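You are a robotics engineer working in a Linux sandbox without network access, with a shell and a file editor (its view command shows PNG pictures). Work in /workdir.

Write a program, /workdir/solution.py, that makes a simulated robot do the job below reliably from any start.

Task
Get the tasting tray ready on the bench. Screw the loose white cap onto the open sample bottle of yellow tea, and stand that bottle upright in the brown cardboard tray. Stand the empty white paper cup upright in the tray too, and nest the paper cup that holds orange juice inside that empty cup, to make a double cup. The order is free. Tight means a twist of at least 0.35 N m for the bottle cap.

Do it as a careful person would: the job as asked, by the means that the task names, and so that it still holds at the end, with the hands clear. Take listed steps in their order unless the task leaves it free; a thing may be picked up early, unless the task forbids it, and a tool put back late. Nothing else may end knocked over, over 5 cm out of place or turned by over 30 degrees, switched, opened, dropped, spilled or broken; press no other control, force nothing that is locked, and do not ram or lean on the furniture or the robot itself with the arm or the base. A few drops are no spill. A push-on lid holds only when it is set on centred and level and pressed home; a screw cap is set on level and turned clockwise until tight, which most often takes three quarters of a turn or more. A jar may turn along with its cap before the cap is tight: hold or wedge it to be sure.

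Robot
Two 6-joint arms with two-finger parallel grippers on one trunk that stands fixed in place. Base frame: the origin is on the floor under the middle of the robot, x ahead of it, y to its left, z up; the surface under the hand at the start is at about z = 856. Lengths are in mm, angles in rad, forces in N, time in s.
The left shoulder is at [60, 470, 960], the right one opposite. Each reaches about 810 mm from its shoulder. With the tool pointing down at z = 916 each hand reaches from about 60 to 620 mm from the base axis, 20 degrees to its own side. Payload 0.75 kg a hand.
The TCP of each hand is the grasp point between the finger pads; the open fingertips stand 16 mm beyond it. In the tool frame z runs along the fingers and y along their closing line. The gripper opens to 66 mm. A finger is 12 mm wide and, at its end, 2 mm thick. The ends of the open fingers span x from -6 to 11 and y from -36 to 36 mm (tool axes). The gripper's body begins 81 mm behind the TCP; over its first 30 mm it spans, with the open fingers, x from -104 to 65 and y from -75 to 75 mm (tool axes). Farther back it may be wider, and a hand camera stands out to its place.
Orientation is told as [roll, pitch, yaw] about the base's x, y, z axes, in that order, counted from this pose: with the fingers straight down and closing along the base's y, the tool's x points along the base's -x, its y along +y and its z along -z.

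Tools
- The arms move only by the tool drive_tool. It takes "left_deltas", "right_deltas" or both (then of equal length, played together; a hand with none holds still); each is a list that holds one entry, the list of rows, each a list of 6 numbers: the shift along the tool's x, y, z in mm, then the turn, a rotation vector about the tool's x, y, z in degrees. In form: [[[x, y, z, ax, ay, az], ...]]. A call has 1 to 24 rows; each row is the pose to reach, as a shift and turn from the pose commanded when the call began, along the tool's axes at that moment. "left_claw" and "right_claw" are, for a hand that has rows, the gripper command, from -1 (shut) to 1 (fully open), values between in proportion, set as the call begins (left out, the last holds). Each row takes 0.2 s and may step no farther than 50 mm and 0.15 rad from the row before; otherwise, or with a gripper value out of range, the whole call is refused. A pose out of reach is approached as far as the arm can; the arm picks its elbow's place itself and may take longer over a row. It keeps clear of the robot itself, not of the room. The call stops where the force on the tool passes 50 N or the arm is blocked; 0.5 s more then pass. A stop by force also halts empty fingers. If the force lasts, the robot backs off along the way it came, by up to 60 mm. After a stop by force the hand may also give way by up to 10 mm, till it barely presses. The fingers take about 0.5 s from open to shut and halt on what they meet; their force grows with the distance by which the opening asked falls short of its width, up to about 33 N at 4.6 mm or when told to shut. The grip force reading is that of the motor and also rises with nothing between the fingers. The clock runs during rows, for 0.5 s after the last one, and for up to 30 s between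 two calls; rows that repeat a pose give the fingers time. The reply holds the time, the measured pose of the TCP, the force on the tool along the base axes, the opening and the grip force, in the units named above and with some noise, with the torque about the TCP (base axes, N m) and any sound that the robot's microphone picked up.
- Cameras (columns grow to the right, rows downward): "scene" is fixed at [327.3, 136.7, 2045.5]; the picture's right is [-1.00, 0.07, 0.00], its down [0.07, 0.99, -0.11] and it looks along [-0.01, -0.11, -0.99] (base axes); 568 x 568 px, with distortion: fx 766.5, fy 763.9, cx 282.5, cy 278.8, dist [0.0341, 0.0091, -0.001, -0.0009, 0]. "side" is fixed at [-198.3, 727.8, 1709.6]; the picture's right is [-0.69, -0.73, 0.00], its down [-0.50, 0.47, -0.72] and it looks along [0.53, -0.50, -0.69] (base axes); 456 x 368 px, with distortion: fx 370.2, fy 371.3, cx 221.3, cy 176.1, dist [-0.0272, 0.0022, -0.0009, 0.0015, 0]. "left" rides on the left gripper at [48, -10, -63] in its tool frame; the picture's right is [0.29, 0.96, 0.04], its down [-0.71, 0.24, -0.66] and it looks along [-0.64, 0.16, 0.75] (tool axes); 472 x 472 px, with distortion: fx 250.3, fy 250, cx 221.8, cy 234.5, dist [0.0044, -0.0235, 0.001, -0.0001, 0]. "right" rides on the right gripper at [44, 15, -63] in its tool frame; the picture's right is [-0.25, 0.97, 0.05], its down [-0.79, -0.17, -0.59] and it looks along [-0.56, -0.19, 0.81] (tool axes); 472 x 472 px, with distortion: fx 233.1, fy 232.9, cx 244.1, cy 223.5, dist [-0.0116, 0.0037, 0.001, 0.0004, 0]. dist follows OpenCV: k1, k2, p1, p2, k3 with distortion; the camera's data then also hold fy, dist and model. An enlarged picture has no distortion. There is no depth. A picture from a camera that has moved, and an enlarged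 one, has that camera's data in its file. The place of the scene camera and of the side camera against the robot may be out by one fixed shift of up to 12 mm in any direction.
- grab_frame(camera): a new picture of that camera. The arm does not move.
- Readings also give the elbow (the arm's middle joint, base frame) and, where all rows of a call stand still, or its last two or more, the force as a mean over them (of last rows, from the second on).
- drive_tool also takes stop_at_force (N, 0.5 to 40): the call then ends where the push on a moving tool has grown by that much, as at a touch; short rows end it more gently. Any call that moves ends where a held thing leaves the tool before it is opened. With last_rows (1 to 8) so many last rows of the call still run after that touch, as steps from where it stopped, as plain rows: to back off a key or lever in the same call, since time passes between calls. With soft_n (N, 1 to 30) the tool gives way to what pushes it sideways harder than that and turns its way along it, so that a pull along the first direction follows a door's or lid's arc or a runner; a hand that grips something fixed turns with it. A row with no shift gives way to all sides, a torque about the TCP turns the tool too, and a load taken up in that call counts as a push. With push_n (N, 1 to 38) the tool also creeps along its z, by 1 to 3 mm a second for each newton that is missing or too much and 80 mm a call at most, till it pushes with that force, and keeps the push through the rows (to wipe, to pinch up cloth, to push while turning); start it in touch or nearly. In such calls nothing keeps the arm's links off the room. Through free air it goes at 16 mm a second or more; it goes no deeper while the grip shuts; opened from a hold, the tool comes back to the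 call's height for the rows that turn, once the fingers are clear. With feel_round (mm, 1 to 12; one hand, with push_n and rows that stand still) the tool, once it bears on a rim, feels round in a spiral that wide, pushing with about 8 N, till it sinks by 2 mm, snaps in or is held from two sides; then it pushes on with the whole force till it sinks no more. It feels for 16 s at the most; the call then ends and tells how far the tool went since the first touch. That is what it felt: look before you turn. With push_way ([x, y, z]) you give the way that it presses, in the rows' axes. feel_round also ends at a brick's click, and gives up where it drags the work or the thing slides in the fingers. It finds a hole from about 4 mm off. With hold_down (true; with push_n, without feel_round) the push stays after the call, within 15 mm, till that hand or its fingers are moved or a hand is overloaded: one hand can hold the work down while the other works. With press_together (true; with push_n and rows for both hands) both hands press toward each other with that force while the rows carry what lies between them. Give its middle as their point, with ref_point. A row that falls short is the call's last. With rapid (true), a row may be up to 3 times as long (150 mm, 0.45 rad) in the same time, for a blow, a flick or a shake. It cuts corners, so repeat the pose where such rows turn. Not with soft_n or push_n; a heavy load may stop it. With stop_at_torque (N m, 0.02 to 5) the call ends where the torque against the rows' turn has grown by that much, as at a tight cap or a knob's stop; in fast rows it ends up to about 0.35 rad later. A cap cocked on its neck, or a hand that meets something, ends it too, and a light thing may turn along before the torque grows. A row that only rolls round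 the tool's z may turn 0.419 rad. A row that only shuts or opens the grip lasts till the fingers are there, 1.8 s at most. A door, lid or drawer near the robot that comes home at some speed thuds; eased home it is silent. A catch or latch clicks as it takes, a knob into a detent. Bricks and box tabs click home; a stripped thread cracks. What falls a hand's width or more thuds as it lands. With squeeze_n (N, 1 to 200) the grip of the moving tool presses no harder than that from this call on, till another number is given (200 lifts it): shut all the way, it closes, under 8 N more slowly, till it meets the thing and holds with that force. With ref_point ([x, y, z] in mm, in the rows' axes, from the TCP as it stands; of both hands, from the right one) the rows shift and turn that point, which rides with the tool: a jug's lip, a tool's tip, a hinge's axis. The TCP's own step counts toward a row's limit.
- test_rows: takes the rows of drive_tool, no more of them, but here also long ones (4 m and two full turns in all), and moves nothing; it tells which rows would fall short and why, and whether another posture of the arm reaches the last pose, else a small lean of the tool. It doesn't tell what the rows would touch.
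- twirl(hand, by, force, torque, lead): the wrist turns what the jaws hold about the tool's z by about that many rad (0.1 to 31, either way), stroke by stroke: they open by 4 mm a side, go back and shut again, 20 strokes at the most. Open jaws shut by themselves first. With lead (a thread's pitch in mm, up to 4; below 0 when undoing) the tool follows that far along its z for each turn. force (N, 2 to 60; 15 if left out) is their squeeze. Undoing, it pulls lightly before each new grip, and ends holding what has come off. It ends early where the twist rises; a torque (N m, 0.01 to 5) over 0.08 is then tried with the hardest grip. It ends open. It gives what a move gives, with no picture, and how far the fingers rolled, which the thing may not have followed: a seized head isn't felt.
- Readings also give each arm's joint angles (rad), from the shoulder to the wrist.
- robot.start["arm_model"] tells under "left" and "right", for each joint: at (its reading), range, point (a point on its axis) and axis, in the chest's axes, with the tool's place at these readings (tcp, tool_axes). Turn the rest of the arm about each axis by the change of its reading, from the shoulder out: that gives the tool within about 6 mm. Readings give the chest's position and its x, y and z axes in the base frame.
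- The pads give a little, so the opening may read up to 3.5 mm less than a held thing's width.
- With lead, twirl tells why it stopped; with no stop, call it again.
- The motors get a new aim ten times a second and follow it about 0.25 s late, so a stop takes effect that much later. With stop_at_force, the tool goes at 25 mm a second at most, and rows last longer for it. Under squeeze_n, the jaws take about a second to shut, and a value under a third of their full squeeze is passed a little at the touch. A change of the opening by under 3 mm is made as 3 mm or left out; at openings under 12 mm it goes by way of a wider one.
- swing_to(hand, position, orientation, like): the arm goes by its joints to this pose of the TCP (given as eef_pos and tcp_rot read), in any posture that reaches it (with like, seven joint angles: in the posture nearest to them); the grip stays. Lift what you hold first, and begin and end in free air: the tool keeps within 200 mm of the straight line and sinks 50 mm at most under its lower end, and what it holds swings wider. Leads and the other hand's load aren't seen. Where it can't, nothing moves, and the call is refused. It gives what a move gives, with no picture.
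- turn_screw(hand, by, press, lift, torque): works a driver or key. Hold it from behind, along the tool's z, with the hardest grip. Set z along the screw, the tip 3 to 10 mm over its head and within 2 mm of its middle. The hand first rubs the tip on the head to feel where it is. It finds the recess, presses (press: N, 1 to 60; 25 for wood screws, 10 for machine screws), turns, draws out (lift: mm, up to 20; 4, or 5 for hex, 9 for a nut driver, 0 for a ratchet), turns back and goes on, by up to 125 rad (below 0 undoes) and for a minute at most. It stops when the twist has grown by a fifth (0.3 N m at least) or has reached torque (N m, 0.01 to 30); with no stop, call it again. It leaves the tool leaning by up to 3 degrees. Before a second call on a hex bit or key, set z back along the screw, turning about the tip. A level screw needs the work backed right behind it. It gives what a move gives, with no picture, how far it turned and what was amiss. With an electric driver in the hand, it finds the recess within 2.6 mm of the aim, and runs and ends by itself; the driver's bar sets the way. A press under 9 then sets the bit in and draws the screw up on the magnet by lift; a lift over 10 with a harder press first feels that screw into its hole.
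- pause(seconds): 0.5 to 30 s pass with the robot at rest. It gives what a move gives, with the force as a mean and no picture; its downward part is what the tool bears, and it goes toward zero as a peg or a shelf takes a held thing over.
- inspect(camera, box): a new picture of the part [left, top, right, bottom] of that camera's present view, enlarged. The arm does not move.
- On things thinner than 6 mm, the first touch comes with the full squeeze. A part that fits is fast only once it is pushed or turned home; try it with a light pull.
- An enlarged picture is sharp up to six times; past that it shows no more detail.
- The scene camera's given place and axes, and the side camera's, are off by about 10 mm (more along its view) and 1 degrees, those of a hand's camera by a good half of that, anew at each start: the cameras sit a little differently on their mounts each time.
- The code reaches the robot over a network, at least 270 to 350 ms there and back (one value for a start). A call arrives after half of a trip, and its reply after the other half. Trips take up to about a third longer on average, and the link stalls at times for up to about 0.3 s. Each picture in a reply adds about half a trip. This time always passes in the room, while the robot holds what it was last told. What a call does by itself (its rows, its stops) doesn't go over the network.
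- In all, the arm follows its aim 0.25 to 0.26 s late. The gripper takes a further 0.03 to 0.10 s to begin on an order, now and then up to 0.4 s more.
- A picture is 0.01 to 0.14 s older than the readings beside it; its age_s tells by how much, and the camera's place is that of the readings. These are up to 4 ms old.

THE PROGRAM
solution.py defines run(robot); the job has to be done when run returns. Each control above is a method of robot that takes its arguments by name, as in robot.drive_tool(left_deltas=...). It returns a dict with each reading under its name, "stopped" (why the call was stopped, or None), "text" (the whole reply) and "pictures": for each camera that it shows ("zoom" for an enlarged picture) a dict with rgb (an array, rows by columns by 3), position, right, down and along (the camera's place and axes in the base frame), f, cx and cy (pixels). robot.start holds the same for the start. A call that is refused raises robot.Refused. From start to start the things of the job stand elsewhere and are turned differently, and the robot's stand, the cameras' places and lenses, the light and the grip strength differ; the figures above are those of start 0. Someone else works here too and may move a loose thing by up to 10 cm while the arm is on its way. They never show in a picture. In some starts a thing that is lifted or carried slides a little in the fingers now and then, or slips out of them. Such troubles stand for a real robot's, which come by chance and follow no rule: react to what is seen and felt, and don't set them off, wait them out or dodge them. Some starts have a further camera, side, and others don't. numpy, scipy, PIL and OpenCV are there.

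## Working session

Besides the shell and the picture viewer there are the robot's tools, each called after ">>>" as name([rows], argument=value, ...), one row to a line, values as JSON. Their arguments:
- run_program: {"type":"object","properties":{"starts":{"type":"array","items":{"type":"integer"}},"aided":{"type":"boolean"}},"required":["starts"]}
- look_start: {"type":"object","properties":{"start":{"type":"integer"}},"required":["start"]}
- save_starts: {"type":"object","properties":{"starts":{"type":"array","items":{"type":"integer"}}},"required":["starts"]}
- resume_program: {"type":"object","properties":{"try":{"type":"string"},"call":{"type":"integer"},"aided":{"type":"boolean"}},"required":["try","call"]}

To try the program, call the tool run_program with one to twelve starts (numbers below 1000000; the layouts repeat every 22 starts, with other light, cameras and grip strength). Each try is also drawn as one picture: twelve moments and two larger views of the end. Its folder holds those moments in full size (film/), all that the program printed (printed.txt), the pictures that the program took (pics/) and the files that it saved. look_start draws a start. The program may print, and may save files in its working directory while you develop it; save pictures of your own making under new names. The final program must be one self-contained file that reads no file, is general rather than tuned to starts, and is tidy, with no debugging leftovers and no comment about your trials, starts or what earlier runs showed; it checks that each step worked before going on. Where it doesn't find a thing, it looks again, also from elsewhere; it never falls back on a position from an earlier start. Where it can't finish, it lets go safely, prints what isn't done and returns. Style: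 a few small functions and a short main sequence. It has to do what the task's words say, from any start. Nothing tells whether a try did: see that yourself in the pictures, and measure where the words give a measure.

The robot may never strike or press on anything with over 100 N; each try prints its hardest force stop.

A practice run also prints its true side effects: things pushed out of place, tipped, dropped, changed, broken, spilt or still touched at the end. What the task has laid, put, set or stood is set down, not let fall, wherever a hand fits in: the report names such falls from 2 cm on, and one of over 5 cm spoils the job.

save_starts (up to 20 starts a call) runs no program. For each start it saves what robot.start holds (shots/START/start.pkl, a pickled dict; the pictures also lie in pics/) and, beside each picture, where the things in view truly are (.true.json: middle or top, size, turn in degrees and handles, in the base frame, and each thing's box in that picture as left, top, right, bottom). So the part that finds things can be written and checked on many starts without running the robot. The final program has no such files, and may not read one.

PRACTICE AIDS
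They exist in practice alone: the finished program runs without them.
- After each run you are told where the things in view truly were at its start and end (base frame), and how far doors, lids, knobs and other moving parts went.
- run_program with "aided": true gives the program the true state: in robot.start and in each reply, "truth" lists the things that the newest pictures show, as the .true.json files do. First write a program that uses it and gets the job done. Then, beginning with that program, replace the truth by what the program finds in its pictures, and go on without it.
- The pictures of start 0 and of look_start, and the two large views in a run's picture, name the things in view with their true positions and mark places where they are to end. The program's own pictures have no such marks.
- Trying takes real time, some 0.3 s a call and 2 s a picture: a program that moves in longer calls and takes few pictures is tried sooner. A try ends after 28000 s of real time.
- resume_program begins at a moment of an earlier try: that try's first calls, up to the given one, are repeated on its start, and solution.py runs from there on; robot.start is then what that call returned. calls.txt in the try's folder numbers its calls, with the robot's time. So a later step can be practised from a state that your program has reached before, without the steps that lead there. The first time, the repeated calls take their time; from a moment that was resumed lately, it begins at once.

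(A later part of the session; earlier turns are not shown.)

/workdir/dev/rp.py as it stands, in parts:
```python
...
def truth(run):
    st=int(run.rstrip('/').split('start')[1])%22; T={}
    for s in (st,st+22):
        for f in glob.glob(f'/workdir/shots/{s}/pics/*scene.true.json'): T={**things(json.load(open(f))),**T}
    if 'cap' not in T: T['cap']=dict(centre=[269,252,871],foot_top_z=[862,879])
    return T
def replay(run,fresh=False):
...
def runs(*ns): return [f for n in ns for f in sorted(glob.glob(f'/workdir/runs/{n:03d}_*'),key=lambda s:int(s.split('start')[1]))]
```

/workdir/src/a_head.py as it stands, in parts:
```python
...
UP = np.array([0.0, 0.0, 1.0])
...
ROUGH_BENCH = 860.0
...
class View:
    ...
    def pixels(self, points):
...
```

View /workdir/dev/v.png

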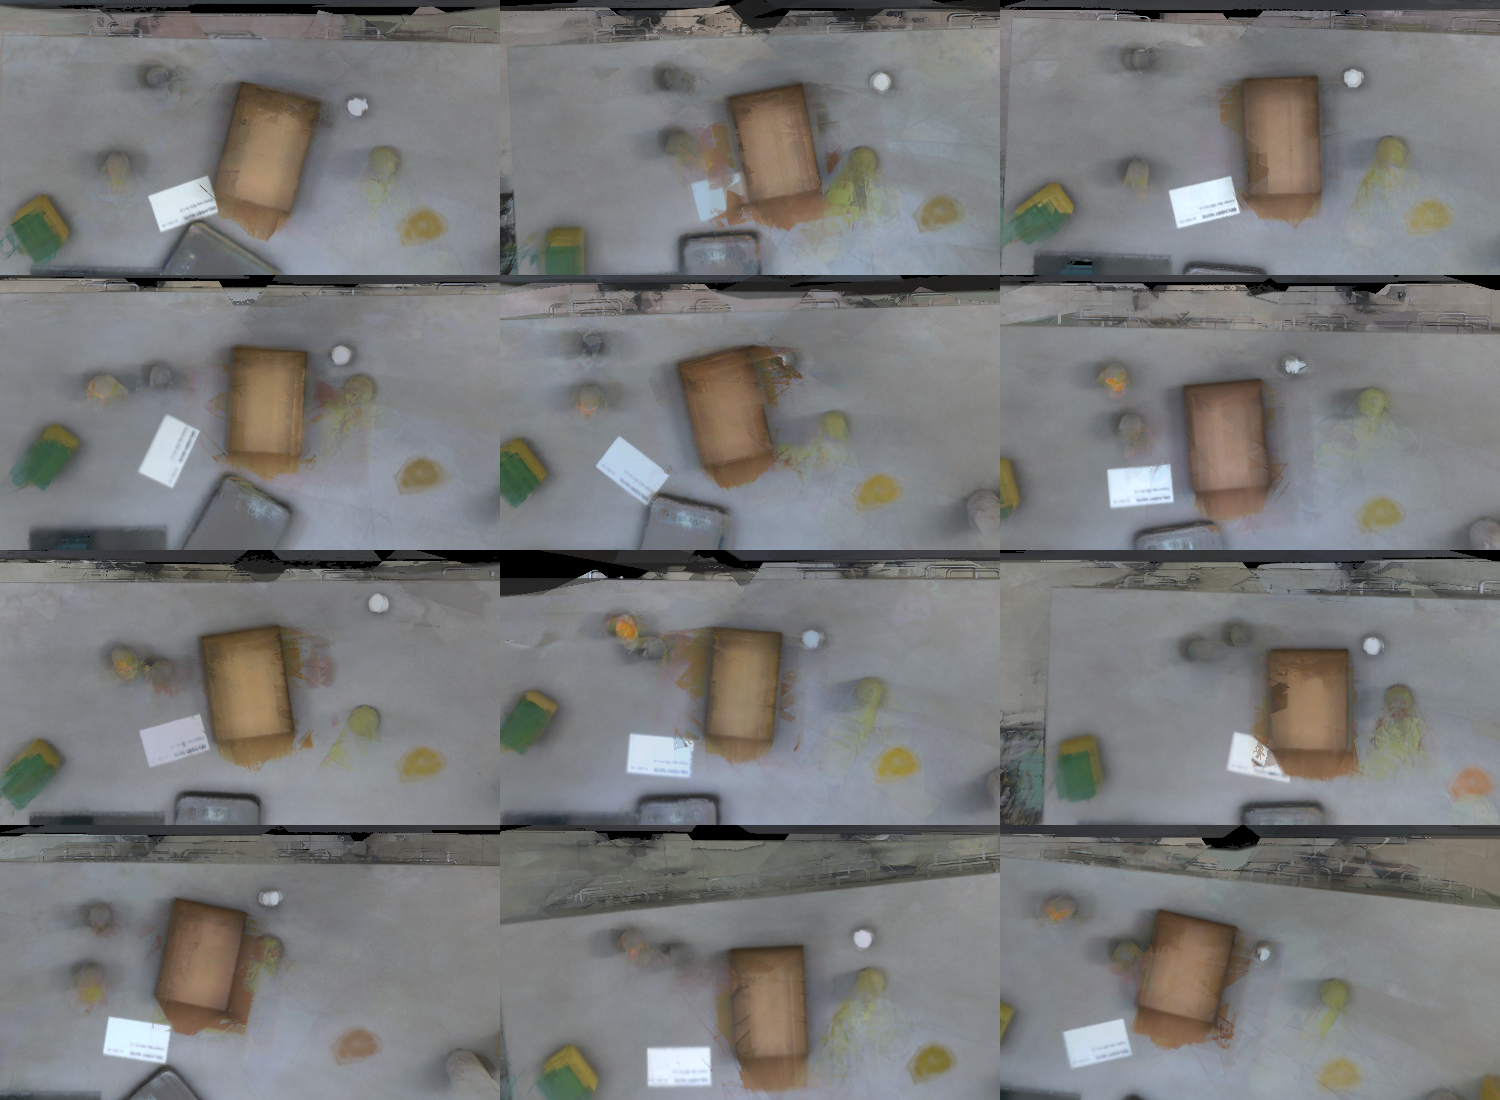

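View /workdir/dev/h.png

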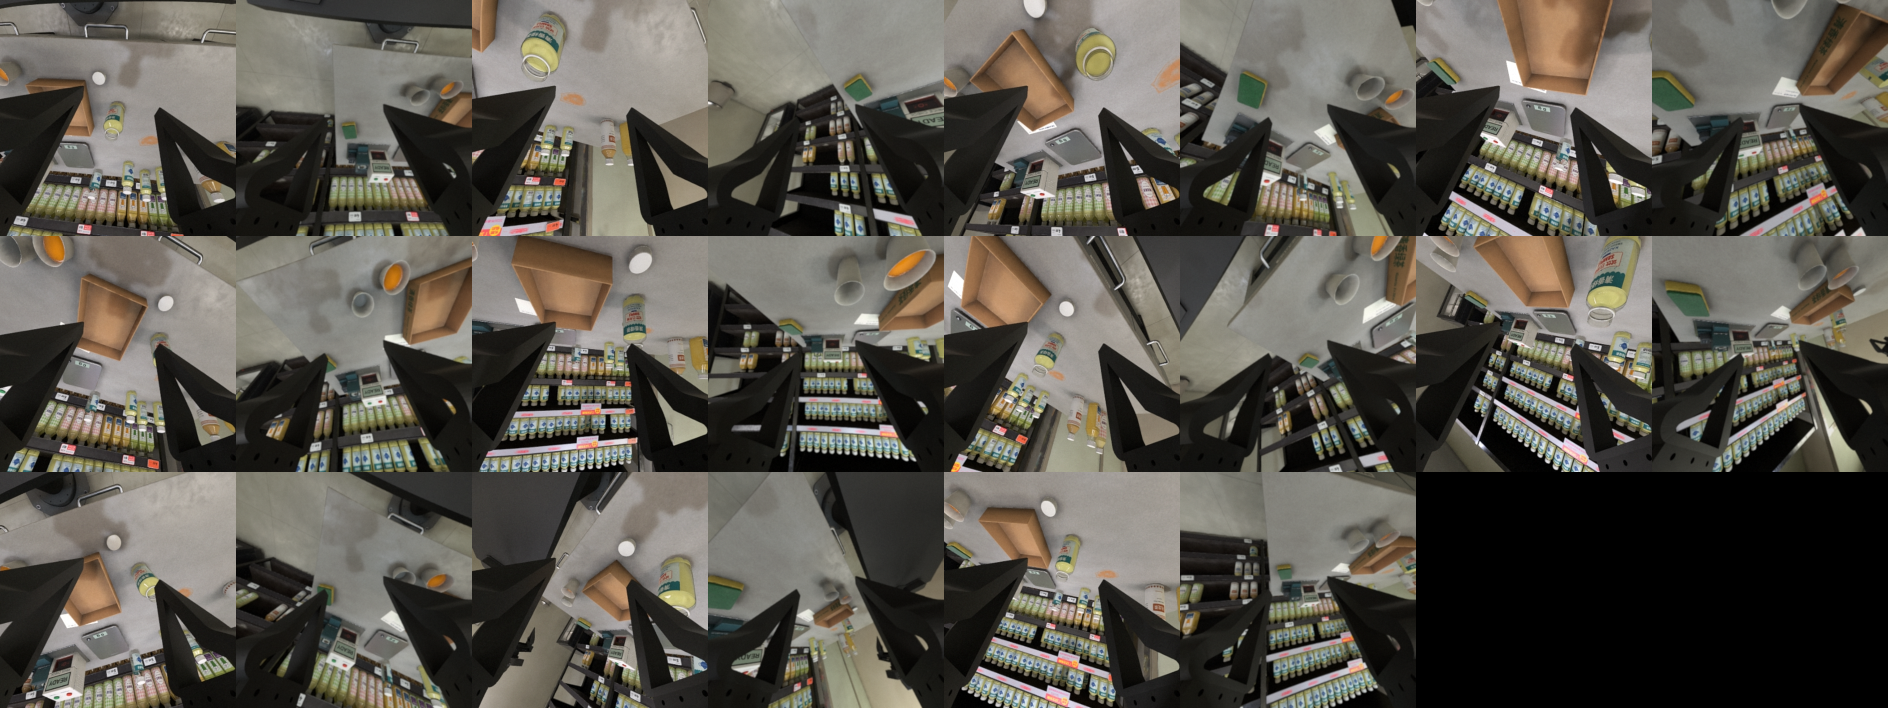

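```bash
cd /workdir; cat > src/b_see.py <<'E'


@dataclass(frozen=True)
class Kind:
    """A round thing, known by a level circle `height` above its foot."""
    name: str
    height: float
    edges: tuple  # (radius, weight); where `power` is 1, the weight's sign tells which side is brighter
    power: int


CAP = Kind("cap", 16.3, ((19.05, -1.0),), 1)
BOTTLE = Kind("bottle", 133.3, ((19.9, -0.6), (16.8, 0.6)), 1)  # the white ring under the thread
CUP = Kind("cup", 66.5, ((29.0, 1.0),), 2)
WORK_MIDDLE, WORK_REACH = np.array([420.0, 0.0]), (230, 470)


def level_grid(middle, reach, step):
    x, y = (np.arange(-r, r + step / 2, step) for r in np.broadcast_to(reach, 2))
    return np.stack(np.meshgrid(x, y, 0, indexing="ij"), -1)[:, :, 0] + middle


def flatten(view, grid):
    """The view's colours at the grid's points, the bench's grey being 1, and where they can be seen."""
    bright = view.rgb[::4, ::4].reshape(-1, 3)
    grey = np.median(bright[bright.min(1) > 0.6 * np.percentile(bright.min(1), 80)], axis=0)
    colours = cv2.remap(view.rgb.astype(np.float32), view.pixels(grid), None, cv2.INTER_CUBIC) / np.float32(grey)
    clear = cv2.erode(((view.rgb / grey).max(2) > 0.42).astype(np.uint8), np.ones((5, 5)), borderValue=0)
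    return colours, cv2.remap(clear, view.pixels(grid), None, cv2.INTER_NEAREST).astype(np.float32)


def edge_field(view, grid):
    """The ways in which the whiteness rises, as complex numbers of a length up to 1, and where they can be seen."""
    colours, seen = flatten(view, grid)
    dx, dy = np.gradient(cv2.GaussianBlur(colours.min(2), (0, 0), 0.8))
    slope = (dx + 1j * dy) * seen
    grain = 2.5 * np.median(np.abs(slope[seen > 0])) if seen.any() else 1
    return slope / np.hypot(np.abs(slope), grain + 1e-4), seen


def circle_votes(views, kind, grid):
    """For each point of a level grid, how well the views show the kind's circle round it, from 0 to 1."""
    step = grid[1, 0, 0] - grid[0, 0, 0]
    out = level_grid(0, step * np.ceil((kind.edges[0][0] + 4) / step), step) @ [1, 1j, 0]
    bands = [np.exp(-0.5 * ((np.abs(out) - radius) / max(0.6 * step, 0.5)) ** 2) for radius, _ in kind.edges]
    pattern = sum(w * band / band.sum() for band, (_, w) in zip(bands, kind.edges)) * np.exp(1j * kind.power * np.angle(out))
    fields, sight = 0, 0
    for view in views:
        field, seen = edge_field(view, grid)
        ray = view.place - grid
        weight = np.float32(np.clip(ray[..., 2] / np.linalg.norm(ray, axis=2) ** 2 * 300, 0, 1) ** 2)
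        fields, sight = fields + weight * field ** kind.power, sight + weight * seen

    def gather(image, kernel):
        return cv2.filter2D(np.float32(image), -1, np.float32(kernel), borderType=cv2.BORDER_CONSTANT)

    votes = gather(fields.real, pattern.real) + gather(fields.imag, pattern.imag)
    return votes / np.maximum(gather(sight, bands[0] / bands[0].sum()), 0.6 + 0.04 * len(views))


def best_circle(views, kind, middle, reach, step, rises=(0,)):
    """The middle of the best circle near `middle`, at one of the given rises above it, and its vote."""
    found = []
    for rise in rises:
        grid = level_grid(middle + rise * UP, np.add(reach, kind.edges[0][0] + 3), step)
        votes = circle_votes(views, kind, grid)
        votes[(np.abs(grid - middle)[..., :2] > reach).any(2)] = -1
        found.append((grid[np.unravel_index(votes.argmax(), votes.shape)], votes.max()))
    return max(found, key=lambda item: item[1])
E
cat > dev/t3.py <<'E'
import sys; sys.path.insert(0,'dev')
from rp import *
for f in runs(6):
    L,arms,V=replay(f); T=truth(f); z=T['tray']['foot_top_z'][0]; t=time.time(); print(f)
    for K,names in((CAP,['cap']),(BOTTLE,['bottle']),(CUP,['cup1','cup2'])):
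        if K is CAP:
            p,s=best_circle(V,K,np.r_[WORK_MIDDLE,ROUGH_BENCH+K.height],WORK_REACH,2,(-12,-4,4,12))
            p,s=best_circle(V,K,p,8,.5,np.arange(-7,8)); zb=p[2]-K.height
        g=level_grid(np.r_[WORK_MIDDLE,zb+K.height],WORK_REACH,1.25); vo=circle_votes(V,K,g); o=''
        for i in range(len(names)+1):
            p=g[np.unravel_index(vo.argmax(),vo.shape)]; s=vo.max(); vo[np.linalg.norm(g-p,axis=2)<40]=0
            if i<len(names):
                p,s2=best_circle(V,K,p,4,.5,np.arange(-3,4))
                e=min((p-[*T[n]['centre'][:2],z+K.height] for n in names),key=np.linalg.norm); o+=f' {e} {s:.2f} {s2:.2f}'
            else: o+=f' next {p[:2]} {s:.2f}'
        print('  ',K.name,o)
print(time.time()-t)
E
python3 dev/t3.py
```

```text
/workdir/runs/006_start0
   cap  [-5.8  2.2  4. ] 0.97 0.95 next [ 216.2 -308.8] 0.40
   bottle  [-5.6  1.9  4. ] 0.82 0.84 next [ 288.8 -197.5] 0.24
   cup  [-4.2  0.   1. ] 0.68 0.66 [-3.5 -1.2  1. ] 0.56 0.56 next [497.5 265. ] 0.26
/workdir/runs/006_start1
   cap  [ 2.9 -1.6  0. ] 0.98 0.97 next [ 325. -160.] 0.31
   bottle  [ 2.4 -2.4  1. ] 0.86 0.86 next [ 425.  -157.5] 0.19
   cup  [2.5 1.5 3. ] 0.69 0.61 [2.5 0.8 3. ] 0.67 0.55 next [540.  361.2] 0.22
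/workdir/runs/006_start4
   cap  [5.4 0.9 0. ] 0.98 0.97 next [ 502.5 -227.5] 0.32
   bottle  [4.4 0.1 1. ] 0.89 0.82 next [ 463.8 -211.2] 0.18
   cup  [3.5 0.2 2. ] 0.83 0.76 [3.8 1.8 0. ] 0.82 0.74 next [ 537.5 -386.2] 0.23
/workdir/runs/006_start5
   cap  [ 0.4 -1.3 -7. ] 0.97 0.95 next [ 547.5 -203.8] 0.40
   bottle  [-0.4 -0.9 -6. ] 0.78 0.85 next [205.  321.2] 0.14
   cup  [-1.2  4.2 -4. ] 0.63 0.42 [-2.2  5.2 -4. ] 0.47 0.34 next [ 482.5 -373.8] 0.26
/workdir/runs/006_start6
   cap  [-1.8  2.5  4. ] 0.87 0.77 next [ 637.5 -133.8] 0.53
   bottle  [-2.1  1.3  1. ] 0.53 0.78 next [ 296.2 -335. ] 0.19
   cup  [-1.8  3.5  6. ] 0.82 0.74 [-1.2  4.2  6. ] 0.81 0.72 next [ 485.  -428.8] 0.22
/workdir/runs/006_start9
   cap  [ 1.7  1.5 -1. ] 0.98 0.97 next [ 556.2 -176.2] 0.39
   bottle  [ 0.9  0.6 -1. ] 0.95 0.91 next [227.5 388.8] 0.20
   cup  [ 2.5  1.2 -1. ] 0.85 0.76 [ 3.  2. -2.] 0.81 0.69 next [210. 285.] 0.25
/workdir/runs/006_start10
   cap  [5.9 2.2 1. ] 0.97 0.89 next [ 508.8 -112.5] 0.28
   bottle  [5.1 0.3 0. ] 0.72 0.67 next [216.2 226.2] 0.18
   cup  [ 5.   0.5 -2. ] 0.70 0.65 [ 4.8  0.8 -2. ] 0.64 0.63 next [ 546.2 -387.5] 0.26
/workdir/runs/006_start11
   cap  [6.4 0.2 2. ] 0.97 0.93 next [ 542.5 -226.2] 0.33
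   bottle  [5.4 0.6 2. ] 0.90 0.77 next [231.2 428.8] 0.24
   cup  [9.8 1.2 2. ] 0.83 0.72 [11.8  0.2  0. ] 0.83 0.74 next [ 452.5 -395. ] 0.27
/workdir/runs/006_start13
   cap  [ 4.4 -0.8  0. ] 0.99 0.97 next [ 362.5 -107.5] 0.37
   bottle  [ 3.9 -0.9  2. ] 0.76 0.83 next [325.   22.5] 0.23
   cup  [ 6.2 -0.5  1. ] 0.74 0.64 [ 7.2 -0.5  1. ] 0.73 0.60 next [ 536.2 -335. ] 0.28
/workdir/runs/006_start14
   cap  [-0.1  1.7 -2. ] 0.90 0.73 next [ 560. -270.] 0.29
   bottle  [0.1 5.1 1. ] 0.48 0.54 next [205. 215.] 0.18
   cup  [ 3.2  2.  -3. ] 0.76 0.63 [ 2.8  2.5 -2. ] 0.75 0.65 next [207.5 287.5] 0.22
/workdir/runs/006_start16
   cap  [-0.6 -4.6 -1. ] 0.98 0.96 next [ 347.5 -205. ] 0.40
   bottle  [ 0.9 -6.4 -2. ] 0.86 0.81 next [213.8 406.2] 0.18
   cup  [-6.  -3.5  1. ] 0.79 0.71 [-6.  -3.2  1. ] 0.75 0.71 next [245.  187.5] 0.26
/workdir/runs/006_start19
   cap  [ 5.9 -4.8 -3. ] 0.93 0.90 next [ 363.8 -251.2] 0.34
   bottle  [ 6.1 -4.4  0. ] 0.54 0.79 next [205.  227.5] 0.16
   cup  [ 5.8 -6.  -3. ] 0.76 0.65 [ 5.5 -6.8 -5. ] 0.71 0.66 next [513.8 162.5] 0.26
18.19200873374939
```

```bash
cd /workdir && ls -la . src dev runs | head -100 && cat src/a_head.py
```

```text
.:
total 48
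drwxr-xr-x  8 agent agent  4096 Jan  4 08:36 .
drwxr-xr-x 22 root  root   4096 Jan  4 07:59 ..
drwxr-xr-x  2 agent agent  4096 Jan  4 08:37 dev
drwxr-xr-x  2 agent agent  4096 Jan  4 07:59 pics
drwxr-xr-x 20 agent agent  4096 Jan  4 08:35 runs
drwxr-xr-x 42 agent agent  4096 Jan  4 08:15 shots
-rw-r--r--  1 agent agent 11052 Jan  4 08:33 solution.py
drwxr-xr-x  2 agent agent  4096 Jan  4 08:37 src
drwxr-xr-x  3 agent agent  4096 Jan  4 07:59 start0

dev:
total 14600
drwxr-xr-x 2 agent agent    4096 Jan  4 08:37 .
drwxr-xr-x 8 agent agent    4096 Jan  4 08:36 ..
-rw-r--r-- 1 agent agent    2855 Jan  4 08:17 base.py
-rw-r--r-- 1 agent agent    4036 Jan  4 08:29 cal1.py
-rw-r--r-- 1 agent agent    1229 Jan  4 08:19 common.py
-rw-r--r-- 1 agent agent    1332 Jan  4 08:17 e1.py
-rw-r--r-- 1 agent agent     960 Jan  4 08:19 e2.py
-rw-r--r-- 1 agent agent    1325 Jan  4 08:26 e3.py
-rw-r--r-- 1 agent agent     175 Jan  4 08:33 e4.py
-rw-r--r-- 1 agent agent    2485 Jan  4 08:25 fitmodel.py
-rw-r--r-- 1 agent agent 2060759 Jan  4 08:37 h.png
-rw-r--r-- 1 agent agent 2701416 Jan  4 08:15 m0.png
-rw-r--r-- 1 agent agent 2724148 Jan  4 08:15 m12.png
-rw-r--r-- 1 agent agent 2718090 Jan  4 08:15 m18.png
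-rw-r--r-- 1 agent agent 2665452 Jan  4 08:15 m6.png
-rw-r--r-- 1 agent agent    1511 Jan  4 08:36 rp.py
-rw-r--r-- 1 agent agent    4853 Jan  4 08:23 sfm.py
-rw-r--r-- 1 agent agent    1061 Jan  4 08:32 t1.py
-rw-r--r-- 1 agent agent    1371 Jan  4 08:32 t2.py
-rw-r--r-- 1 agent agent     985 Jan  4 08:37 t3.py
-rw-r--r-- 1 agent agent 1999934 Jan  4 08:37 v.png

runs:
total 80
drwxr-xr-x 20 agent agent 4096 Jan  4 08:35 .
drwxr-xr-x  8 agent agent 4096 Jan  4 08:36 ..
drwxr-xr-x  4 agent agent 4096 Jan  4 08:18 003_start2
drwxr-xr-x  4 agent agent 4096 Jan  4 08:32 004_start2
drwxr-xr-x  4 agent agent 4096 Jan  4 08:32 004_start3
drwxr-xr-x  4 agent agent 4096 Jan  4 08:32 004_start7
drwxr-xr-x  4 agent agent 4096 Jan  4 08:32 004_start8
drwxr-xr-x  4 agent agent 4096 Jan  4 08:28 005_start3
drwxr-xr-x  4 agent agent 4096 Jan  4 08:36 006_start0
drwxr-xr-x  4 agent agent 4096 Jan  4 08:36 006_start1
drwxr-xr-x  4 agent agent 4096 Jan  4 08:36 006_start10
drwxr-xr-x  4 agent agent 4096 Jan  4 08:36 006_start11
drwxr-xr-x  4 agent agent 4096 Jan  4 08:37 006_start13
drwxr-xr-x  4 agent agent 4096 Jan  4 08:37 006_start14
drwxr-xr-x  4 agent agent 4096 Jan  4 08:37 006_start16
drwxr-xr-x  4 agent agent 4096 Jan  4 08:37 006_start19
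drwxr-xr-x  4 agent agent 4096 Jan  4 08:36 006_start4
drwxr-xr-x  4 agent agent 4096 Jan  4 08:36 006_start5
drwxr-xr-x  4 agent agent 4096 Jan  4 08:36 006_start6
drwxr-xr-x  4 agent agent 4096 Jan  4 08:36 006_start9

src:
total 28
drwxr-xr-x 2 agent agent 4096 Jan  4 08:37 .
drwxr-xr-x 8 agent agent 4096 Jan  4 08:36 ..
-rw-r--r-- 1 agent agent 9300 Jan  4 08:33 a_head.py
-rw-r--r-- 1 agent agent 3425 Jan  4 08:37 b_see.py
-rw-r--r-- 1 agent agent 1577 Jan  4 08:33 z_dev.py
"""Get the tasting tray ready: cap the sample bottle, stand it in the tray, and double the cups there.

The hands first look around and calibrate their joints and cameras from those pictures.
All places below are in that calibrated frame, in mm.
"""
from dataclasses import dataclass
from itertools import combinations

import cv2
import numpy as np
from scipy.optimize import least_squares
from scipy.spatial.transform import Rotation

UP = np.array([0.0, 0.0, 1.0])
FINGERS_DOWN = np.diag([-1.0, 1.0, -1.0])
JOINTS = [0, 1, 3, 4, 5, 6]  # the readings that belong to real joints
ROUGH_BENCH = 860.0
# Likely size of an arm's errors: joint zeros (deg), base shift, camera shift (mm), camera turn (deg).
ERROR_SIZE = np.array([1, .5, .5, 1.5, 1.5, 1.2, 2, 2, 2, 5, 5, 5, .35, .35, .01])
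# Where the left hand looks around (the right one mirrors it): x, y, height, lean, tilt, yaw.
SURVEY = [(290, 340, 290, 0, 0, -20), (390, 340, 250, 10, 20, 15), (450, 260, 230, 0, 0, -55),
          (440, 160, 230, -10, 25, -25), (350, 140, 260, 0, 5, 0), (290, 150, 220, 15, 40, -15),
          (270, 240, 230, -10, 15, 25), (350, 270, 230, 0, 45, -45), (340, 230, 270, 10, -10, -35),
          (300, 320, 220, -15, 15, -70), (260, 370, 260, 0, 30, -25)]


class Unfinished(Exception):
    """A step could not be done."""


def unit(v):
    return v / np.linalg.norm(v, axis=-1, keepdims=True)


def turn(degrees):
    return Rotation.from_rotvec(degrees, degrees=True).as_matrix()


def attitude(lean, tilt, yaw):
    """Tool axes for fingers that point `tilt` degrees from straight down, towards `yaw`."""
    return Rotation.from_euler("xyz", [lean, -tilt, yaw], degrees=True).as_matrix() @ FINGERS_DOWN


class View:
    """A picture of a hand camera, with the camera's place and axes."""

    def __init__(self, arm, picture):
        self.arm, self.rgb, self.joints = arm, picture["rgb"], arm.joint_lines()
        self.lens = np.array([[picture["f"], 0, picture["cx"]],
                              [0, picture.get("fy", picture["f"]), picture["cy"]], [0, 0, 1]])
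        self.dist = np.array(picture.get("dist", np.zeros(5)), float)
        self.read = (np.array(picture["position"]), np.array([picture[k] for k in ("right", "down", "along")]).T)
        self.tool_axes = arm.reading()[1]
        self.correct(arm.errors)

    def correct(self, errors):
        place = self.read[0] + self.tool_axes @ errors[9:12]
        axes = turn(self.tool_axes @ errors[12:]) @ self.read[1]
        self.place, self.axes = corrected(place, axes, self.joints, errors)

    def rays(self, pixels):
        flat = cv2.undistortPoints(pixels.reshape(-1, 1, 2), self.lens, self.dist)[:, 0]
        return unit(np.c_[flat, np.ones(len(flat))])

    def pixels(self, points):
        q = ((points - self.place) @ self.axes).astype(np.float32)
        depth = np.maximum(q[..., 2], 1e-3)
        x, y = np.clip(q[..., 0] / depth, -9, 9), np.clip(q[..., 1] / depth, -9, 9)
        k1, k2, p1, p2, k3 = self.dist.tolist()
        r = np.minimum(x * x + y * y, 2.0)
        gain = 1 + r * (k1 + r * (k2 + r * k3)) + 2 * (p1 * y + p2 * x)
        flat = np.stack([x * gain + p2 * r, y * gain + p1 * r], -1)
        return flat * np.float32(self.lens.diagonal()[:2]) + np.float32(self.lens[:2, 2])


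def corrected(place, axes, joints, errors):
    """Where a pose on the hand truly is, given the errors of the joints' zeros and of the arm's base."""
    spins = turn(joints[1] * errors[:6, None])
    for point, spin in zip(joints[0][::-1], spins[::-1]):
        place, axes = spin @ (place - point) + point, spin @ axes
    return place + errors[6:9], axes


class Arm:
    """One arm, moved by its calibrated pose. Both arms share the newest readings."""

    def __init__(self, robot, side, readings):
        self.robot, self.side, self.readings = robot, side, readings
        self.model = robot.start["arm_model"][side]
        self.shoulder = self.joint_lines()[0][1]
        self.sign = np.sign(self.shoulder[1])
        self.errors = np.zeros(len(ERROR_SIZE))

    def __getitem__(self, name):
        return np.array(self.readings[f"{self.side}_{name}"])

    def reading(self):
        return self["eef_pos"], Rotation.from_euler("xyz", self["tcp_rot"]).as_matrix() @ FINGERS_DOWN

    def pose(self):
        return corrected(*self.reading(), self.joint_lines(), self.errors)

    def joint_lines(self):
        """A point on each joint's axis, and that axis, from the shoulder out."""
        spin, shift, points, axes = np.eye(3), np.array(self.readings["chest position"]), [], []
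        for j in JOINTS:
            points.append(spin @ self.model["point"][j] + shift)
            axes.append(unit(spin @ self.model["axis"][j]))
            more = turn(axes[-1] * np.degrees(self["joint angles"][j] - self.model["at"][j]))
            spin, shift = more @ spin, more @ (shift - points[-1]) + points[-1]
        return np.array(points), np.array(axes)

    def facing(self, place, tilt):
        """Tool axes for fingers that point away from the shoulder, `tilt` degrees from straight down."""
        out = place - self.shoulder
        return attitude(0, tilt, np.degrees(np.arctan2(out[1], out[0])))

    def call(self, tool, **args):
        reply = getattr(self.robot, tool)(**args)
        self.readings.update(reply)
        return reply

    def drive(self, rows, claw=None, **options):
        options[f"{self.side}_deltas"] = [np.asarray(rows, float).tolist()]
        if claw is not None:
            options[f"{self.side}_claw"] = float(claw)
        return self.call("drive_tool", **options)

    def rows(self, place, axes, pace):
        """Rows that ease along the straight way to a pose, at about `pace` mm a row."""
        here, now = self.pose()
        step = np.r_[self.reading()[1].T @ (place - here), Rotation.from_matrix(now.T @ axes).as_rotvec(degrees=True)]
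        count = int(np.ceil(max(np.linalg.norm(step[:3]) / pace, np.linalg.norm(step[3:]) / 5.5, 1)))
        along = np.arange(1, min(count, 24) + 1)[:, None] / min(count, 24)
        return step * along ** 2 * (3 - 2 * along) * min(1, 24 / count)

    def move(self, place, axes, pace=30):
        for _ in range(4):
            rows = self.rows(place, axes, pace)
            reply = self.drive(rows)
            if len(rows) < 24:
                break
        return reply

    def look(self):
        return View(self, self.robot.grab_frame(camera=self.side)["pictures"][self.side])


def survey(arms):
    """Look at the bench from many poses with both hands."""
    views = []
    for x, y, height, lean, tilt, yaw in SURVEY:
        rows = [arm.rows(np.array([x, y * arm.sign, ROUGH_BENCH + height]),
                         attitude(lean * arm.sign, tilt, yaw * arm.sign), 30) for arm in arms]
        count = min(24, max(map(len, rows)) + 1)
        arms[0].call("drive_tool", **{f"{arm.side}_deltas": [np.pad(r, ((0, count - len(r)), (0, 0)), "edge").tolist()]
                                      for arm, r in zip(arms, rows)})
        views += [arm.look() for arm in arms]
    return views


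def match_features(views):
    """For each feature seen in two views: the two views' numbers and the two rays in camera axes."""
    sift = cv2.SIFT_create(1500, contrastThreshold=0.02, enable_precise_upscale=True)
    spots, looks, pairs, rays = [], [], [], []
    for view in views:
        keys, codes = sift.detectAndCompute(cv2.cvtColor(view.rgb, cv2.COLOR_RGB2GRAY), None)
        spots.append(np.array([key.pt for key in keys]))
        looks.append(np.sqrt(codes / codes.sum(1, keepdims=True)))
    for i, j in combinations(range(len(views)), 2):
        unlike = 1 - looks[i] @ looks[j].T
        best, two = unlike.argmin(1), np.partition(unlike, 1, axis=1)
        good = (unlike.argmin(0)[best] == np.arange(len(best))) & (two[:, 0] < 0.6 * two[:, 1])
        good &= np.linalg.norm(spots[i] - spots[j][best], axis=1) > 4  # the fingers never move in the picture
        if good.any():
            pairs += [(i, j)] * good.sum()
            rays.append(np.stack([views[i].rays(spots[i][good]), views[j].rays(spots[j][best[good]])], 1))
    return np.array(pairs), np.vstack(rays)


def calibrate(arms, views):
    """Find the errors of both arms that make the rays to the same feature meet."""
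    pairs, rays = match_features(views)

    def misses(guess):
        for arm, errors in zip(arms, guess.reshape(2, -1)):
            arm.errors = errors * ERROR_SIZE
        for view in views:
            view.correct(view.arm.errors)
        places = np.array([view.place for view in views])[pairs]
        ways = np.einsum("nkij,nkj->nki", np.array([view.axes for view in views])[pairs], rays)
        normals = np.cross(unit(places[:, 1] - places[:, 0])[:, None], ways)
        return (normals[:, 0] * ways[:, 1]).sum(1) / np.sqrt((normals ** 2).sum((1, 2)))

    def costs(guess, scale):
        miss = misses(guess) / scale
        return np.r_[np.sign(miss) * np.sqrt(np.log1p(miss ** 2)), guess]

    guess = np.zeros(2 * len(ERROR_SIZE))
    for scale in (0.04, 0.01, 0.003, 0.0012):
        near = np.abs(misses(guess)) < 5 * scale
        pairs, rays = pairs[near], rays[near]
        guess = least_squares(costs, guess, args=(scale,), max_nfev=8).x
    return np.sum(np.abs(misses(guess)) < 0.002)
```

```bash
cd /workdir && cat src/b_see.py src/z_dev.py dev/rp.py dev/common.py dev/t3.py dev/e4.py
```

```text
@dataclass(frozen=True)
class Kind:
    """A round thing, known by a level circle `height` above its foot."""
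    name: str
    height: float
    edges: tuple  # (radius, weight); where `power` is 1, the weight's sign tells which side is brighter
    power: int


CAP = Kind("cap", 16.3, ((19.05, -1.0),), 1)
BOTTLE = Kind("bottle", 133.3, ((19.9, -0.6), (16.8, 0.6)), 1)  # the white ring under the thread
CUP = Kind("cup", 66.5, ((29.0, 1.0),), 2)
WORK_MIDDLE, WORK_REACH = np.array([420.0, 0.0]), (230, 470)


def level_grid(middle, reach, step):
    x, y = (np.arange(-r, r + step / 2, step) for r in np.broadcast_to(reach, 2))
    return np.stack(np.meshgrid(x, y, 0, indexing="ij"), -1)[:, :, 0] + middle


def flatten(view, grid):
    """The view's colours at the grid's points, the bench's grey being 1, and where they can be seen."""
    bright = view.rgb[::4, ::4].reshape(-1, 3)
    grey = np.median(bright[bright.min(1) > 0.6 * np.percentile(bright.min(1), 80)], axis=0)
    colours = cv2.remap(view.rgb.astype(np.float32), view.pixels(grid), None, cv2.INTER_CUBIC) / np.float32(grey)
    clear = cv2.erode(((view.rgb / grey).max(2) > 0.42).astype(np.uint8), np.ones((5, 5)), borderValue=0)
    return colours, cv2.remap(clear, view.pixels(grid), None, cv2.INTER_NEAREST).astype(np.float32)


def edge_field(view, grid):
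    """The ways in which the whiteness rises, as complex numbers of a length up to 1, and where they can be seen."""
    colours, seen = flatten(view, grid)
    dx, dy = np.gradient(cv2.GaussianBlur(colours.min(2), (0, 0), 0.8))
    slope = (dx + 1j * dy) * seen
    grain = 2.5 * np.median(np.abs(slope[seen > 0])) if seen.any() else 1
    return slope / np.hypot(np.abs(slope), grain + 1e-4), seen


def circle_votes(views, kind, grid):
    """For each point of a level grid, how well the views show the kind's circle round it, from 0 to 1."""
    step = grid[1, 0, 0] - grid[0, 0, 0]
    out = level_grid(0, step * np.ceil((kind.edges[0][0] + 4) / step), step) @ [1, 1j, 0]
    bands = [np.exp(-0.5 * ((np.abs(out) - radius) / max(0.6 * step, 0.5)) ** 2) for radius, _ in kind.edges]
    pattern = sum(w * band / band.sum() for band, (_, w) in zip(bands, kind.edges)) * np.exp(1j * kind.power * np.angle(out))
    fields, sight = 0, 0
    for view in views:
        field, seen = edge_field(view, grid)
        ray = view.place - grid
        weight = np.float32(np.clip(ray[..., 2] / np.linalg.norm(ray, axis=2) ** 2 * 300, 0, 1) ** 2)
        fields, sight = fields + weight * field ** kind.power, sight + weight * seen

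    def gather(image, kernel):
        return cv2.filter2D(np.float32(image), -1, np.float32(kernel), borderType=cv2.BORDER_CONSTANT)

    votes = gather(fields.real, pattern.real) + gather(fields.imag, pattern.imag)
    return votes / np.maximum(gather(sight, bands[0] / bands[0].sum()), 0.6 + 0.04 * len(views))


def best_circle(views, kind, middle, reach, step, rises=(0,)):
    """The middle of the best circle near `middle`, at one of the given rises above it, and its vote."""
    found = []
    for rise in rises:
        grid = level_grid(middle + rise * UP, np.add(reach, kind.edges[0][0] + 3), step)
        votes = circle_votes(views, kind, grid)
        votes[(np.abs(grid - middle)[..., :2] > reach).any(2)] = -1
        found.append((grid[np.unravel_index(votes.argmax(), votes.shape)], votes.max()))
    return max(found, key=lambda item: item[1])


import pickle as _pk, time as _tm
np.set_printoptions(suppress=True, precision=1, linewidth=200)
class _Proxy:
    def __init__(s, r):
        s._r = r; s.start = r.start; s.Refused = r.Refused; s.log = [('start', {}, r.start)]; s.f = open('trace.txt', 'w')
    def __getattr__(s, n):
        def f(**kw):
            rep = getattr(s._r, n)(**kw); s.log.append((n, kw, dict(rep)))
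            h = kw.get('hand') or ('left' if 'left_deltas' in kw else 'right' if 'right_deltas' in kw else None)
            a = {k: ((len(v[0]), np.array(v[0][-1])) if k.endswith('deltas') else np.round(v, 2) if isinstance(v, (float, list)) else v) for k, v in kw.items()}
            line = f"{len(s.log) - 1} {rep.get('time', '')} {n} " + ' '.join(f'{k}={v[0]}x{v[1]}' if k.endswith('deltas') else f'{k}={v}' for k, v in a.items())
            if h and h + '_force' in rep: line += f" -> {rep[h + '_eef_pos']} F{rep[h + '_force']} Tz{rep[h + '_wrist_torque'][2]} w{rep[h + '_grip_width']} g{rep[h + '_grip_force']}"
            if n not in ('grab_frame', 'inspect'):
                line += ''.join(' !! ' + l for l in rep['text'].split('\n') if not l.startswith(('time', 'left_', 'right_', 'chest', 'left joints', 'right joints')))
                if rep.get('stopped'): line += ' STOP ' + str(rep['stopped'])
            print(line, file=s.f, flush=True)
            return rep
        return f
def note(*a):
    print('   #', *a, file=_P.f, flush=True)
_run = run
def run(robot):
    global _P
    _P = _Proxy(robot)
    try: _run(_P)
    finally: _pk.dump(_P.log, open('log.pkl', 'wb'))
import sys,time; sys.path.insert(0,'/workdir/dev')
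from common import *
np.set_printoptions(suppress=True,precision=1,linewidth=200)
def note(*a): pass
for _f in sorted(glob.glob('/workdir/src/[a-y]_*.py')): exec(compile(open(_f).read(),_f,'exec'))
class Fake:
    def __init__(s,L): s.start=L[0][2]
def truth(run):
    st=int(run.rstrip('/').split('start')[1])%22; T={}
    for s in (st,st+22):
        for f in glob.glob(f'/workdir/shots/{s}/pics/*scene.true.json'): T={**things(json.load(open(f))),**T}
    if 'cap' not in T: T['cap']=dict(centre=[269,252,871],foot_top_z=[862,879])
    return T
def replay(run,fresh=False):
    L=pickle.load(open(run+'/log.pkl','rb')); rd=dict(L[0][2]); arms=[Arm(Fake(L),s,rd) for s in('left','right')]; V=[]
    for i,(n,k,r) in enumerate(L):
        if 'left_eef_pos' in r: rd.update(r)
        if n in('grab_frame','inspect') and k['camera'] in('left','right'):
            v=View(arms[k['camera']=='right'],list(r['pictures'].values())[0]); v.n=i; v.rd=dict(rd); v.truth=r.get('truth'); V.append(v)
    n=2*len(SURVEY)
    if fresh or not os.path.exists(run+'/err.npy'):
        t=time.time(); k=calibrate(arms,V[:n]); print(run,'matches',k,'%.1fs'%(time.time()-t)); np.save(run+'/err.npy',[a.errors for a in arms])
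    for a,e in zip(arms,np.load(run+'/err.npy')): a.errors=e
    for v in V: v.correct(v.arm.errors)
    return L,arms,V
def runs(*ns): return [f for n in ns for f in sorted(glob.glob(f'/workdir/runs/{n:03d}_*'),key=lambda s:int(s.split('start')[1]))]
import pickle, json, glob, os, numpy as np, cv2
def load(s):
    d=pickle.load(open(f'/workdir/shots/{s}/start.pkl','rb'))
    t=json.load(open(f'/workdir/shots/{s}/pics/000_scene.true.json'))['things']
    return d,t
from base import project, things, DOWN, Rot
def log(n):
    return pickle.load(open(glob.glob(f'/workdir/runs/{n:03d}_*/log.pkl')[0],'rb'))
def sheet(ims,cols,path='/workdir/dev/v.png',size=None):
    size=size or max(max(i.shape[:2]) for i in ims)
    o=[]
    for i in ims:
        k=size/max(i.shape[:2]); i=cv2.resize(i,None,fx=k,fy=k,interpolation=cv2.INTER_AREA if k<1 else cv2.INTER_CUBIC)[:size,:size]
        if i.ndim==2: i=np.dstack([i]*3)
        c=np.zeros((size,size,3),np.uint8); c[:i.shape[0],:i.shape[1]]=i; o.append(c)
    while len(o)%cols: o.append(o[0]*0)
    cv2.imwrite(path,np.vstack([np.hstack(o[k:k+cols]) for k in range(0,len(o),cols)])[:,:,::-1])
def circ(c,r,n=48):
    a=np.linspace(0,2*np.pi,n,endpoint=False); return np.array(c,float)+r*np.c_[np.cos(a),np.sin(a),0*a]
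def dots(im,uv,col=(255,0,0),k=1):
    for u in np.reshape(uv,(-1,2)):
        if np.all(np.abs(u)<5000): cv2.circle(im,(int(round(((u[0]+.5)*k-.5)*16)),int(round(((u[1]+.5)*k-.5)*16))),12,col,-1,cv2.LINE_AA,4)
import sys; sys.path.insert(0,'dev')
from rp import *
for f in runs(6):
    L,arms,V=replay(f); T=truth(f); z=T['tray']['foot_top_z'][0]; t=time.time(); print(f)
    for K,names in((CAP,['cap']),(BOTTLE,['bottle']),(CUP,['cup1','cup2'])):
        if K is CAP:
            p,s=best_circle(V,K,np.r_[WORK_MIDDLE,ROUGH_BENCH+K.height],WORK_REACH,2,(-12,-4,4,12))
            p,s=best_circle(V,K,p,8,.5,np.arange(-7,8)); zb=p[2]-K.height
        g=level_grid(np.r_[WORK_MIDDLE,zb+K.height],WORK_REACH,1.25); vo=circle_votes(V,K,g); o=''
        for i in range(len(names)+1):
            p=g[np.unravel_index(vo.argmax(),vo.shape)]; s=vo.max(); vo[np.linalg.norm(g-p,axis=2)<40]=0
            if i<len(names):
                p,s2=best_circle(V,K,p,4,.5,np.arange(-3,4))
                e=min((p-[*T[n]['centre'][:2],z+K.height] for n in names),key=np.linalg.norm); o+=f' {e} {s:.2f} {s2:.2f}'
            else: o+=f' next {p[:2]} {s:.2f}'
        print('  ',K.name,o)
print(time.time()-t)
def run(robot):
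    readings = dict(robot.start)
    arms = [Arm(robot, s, readings) for s in ("left", "right")]
    views = survey(arms)
    robot.grab_frame(camera='scene')
```

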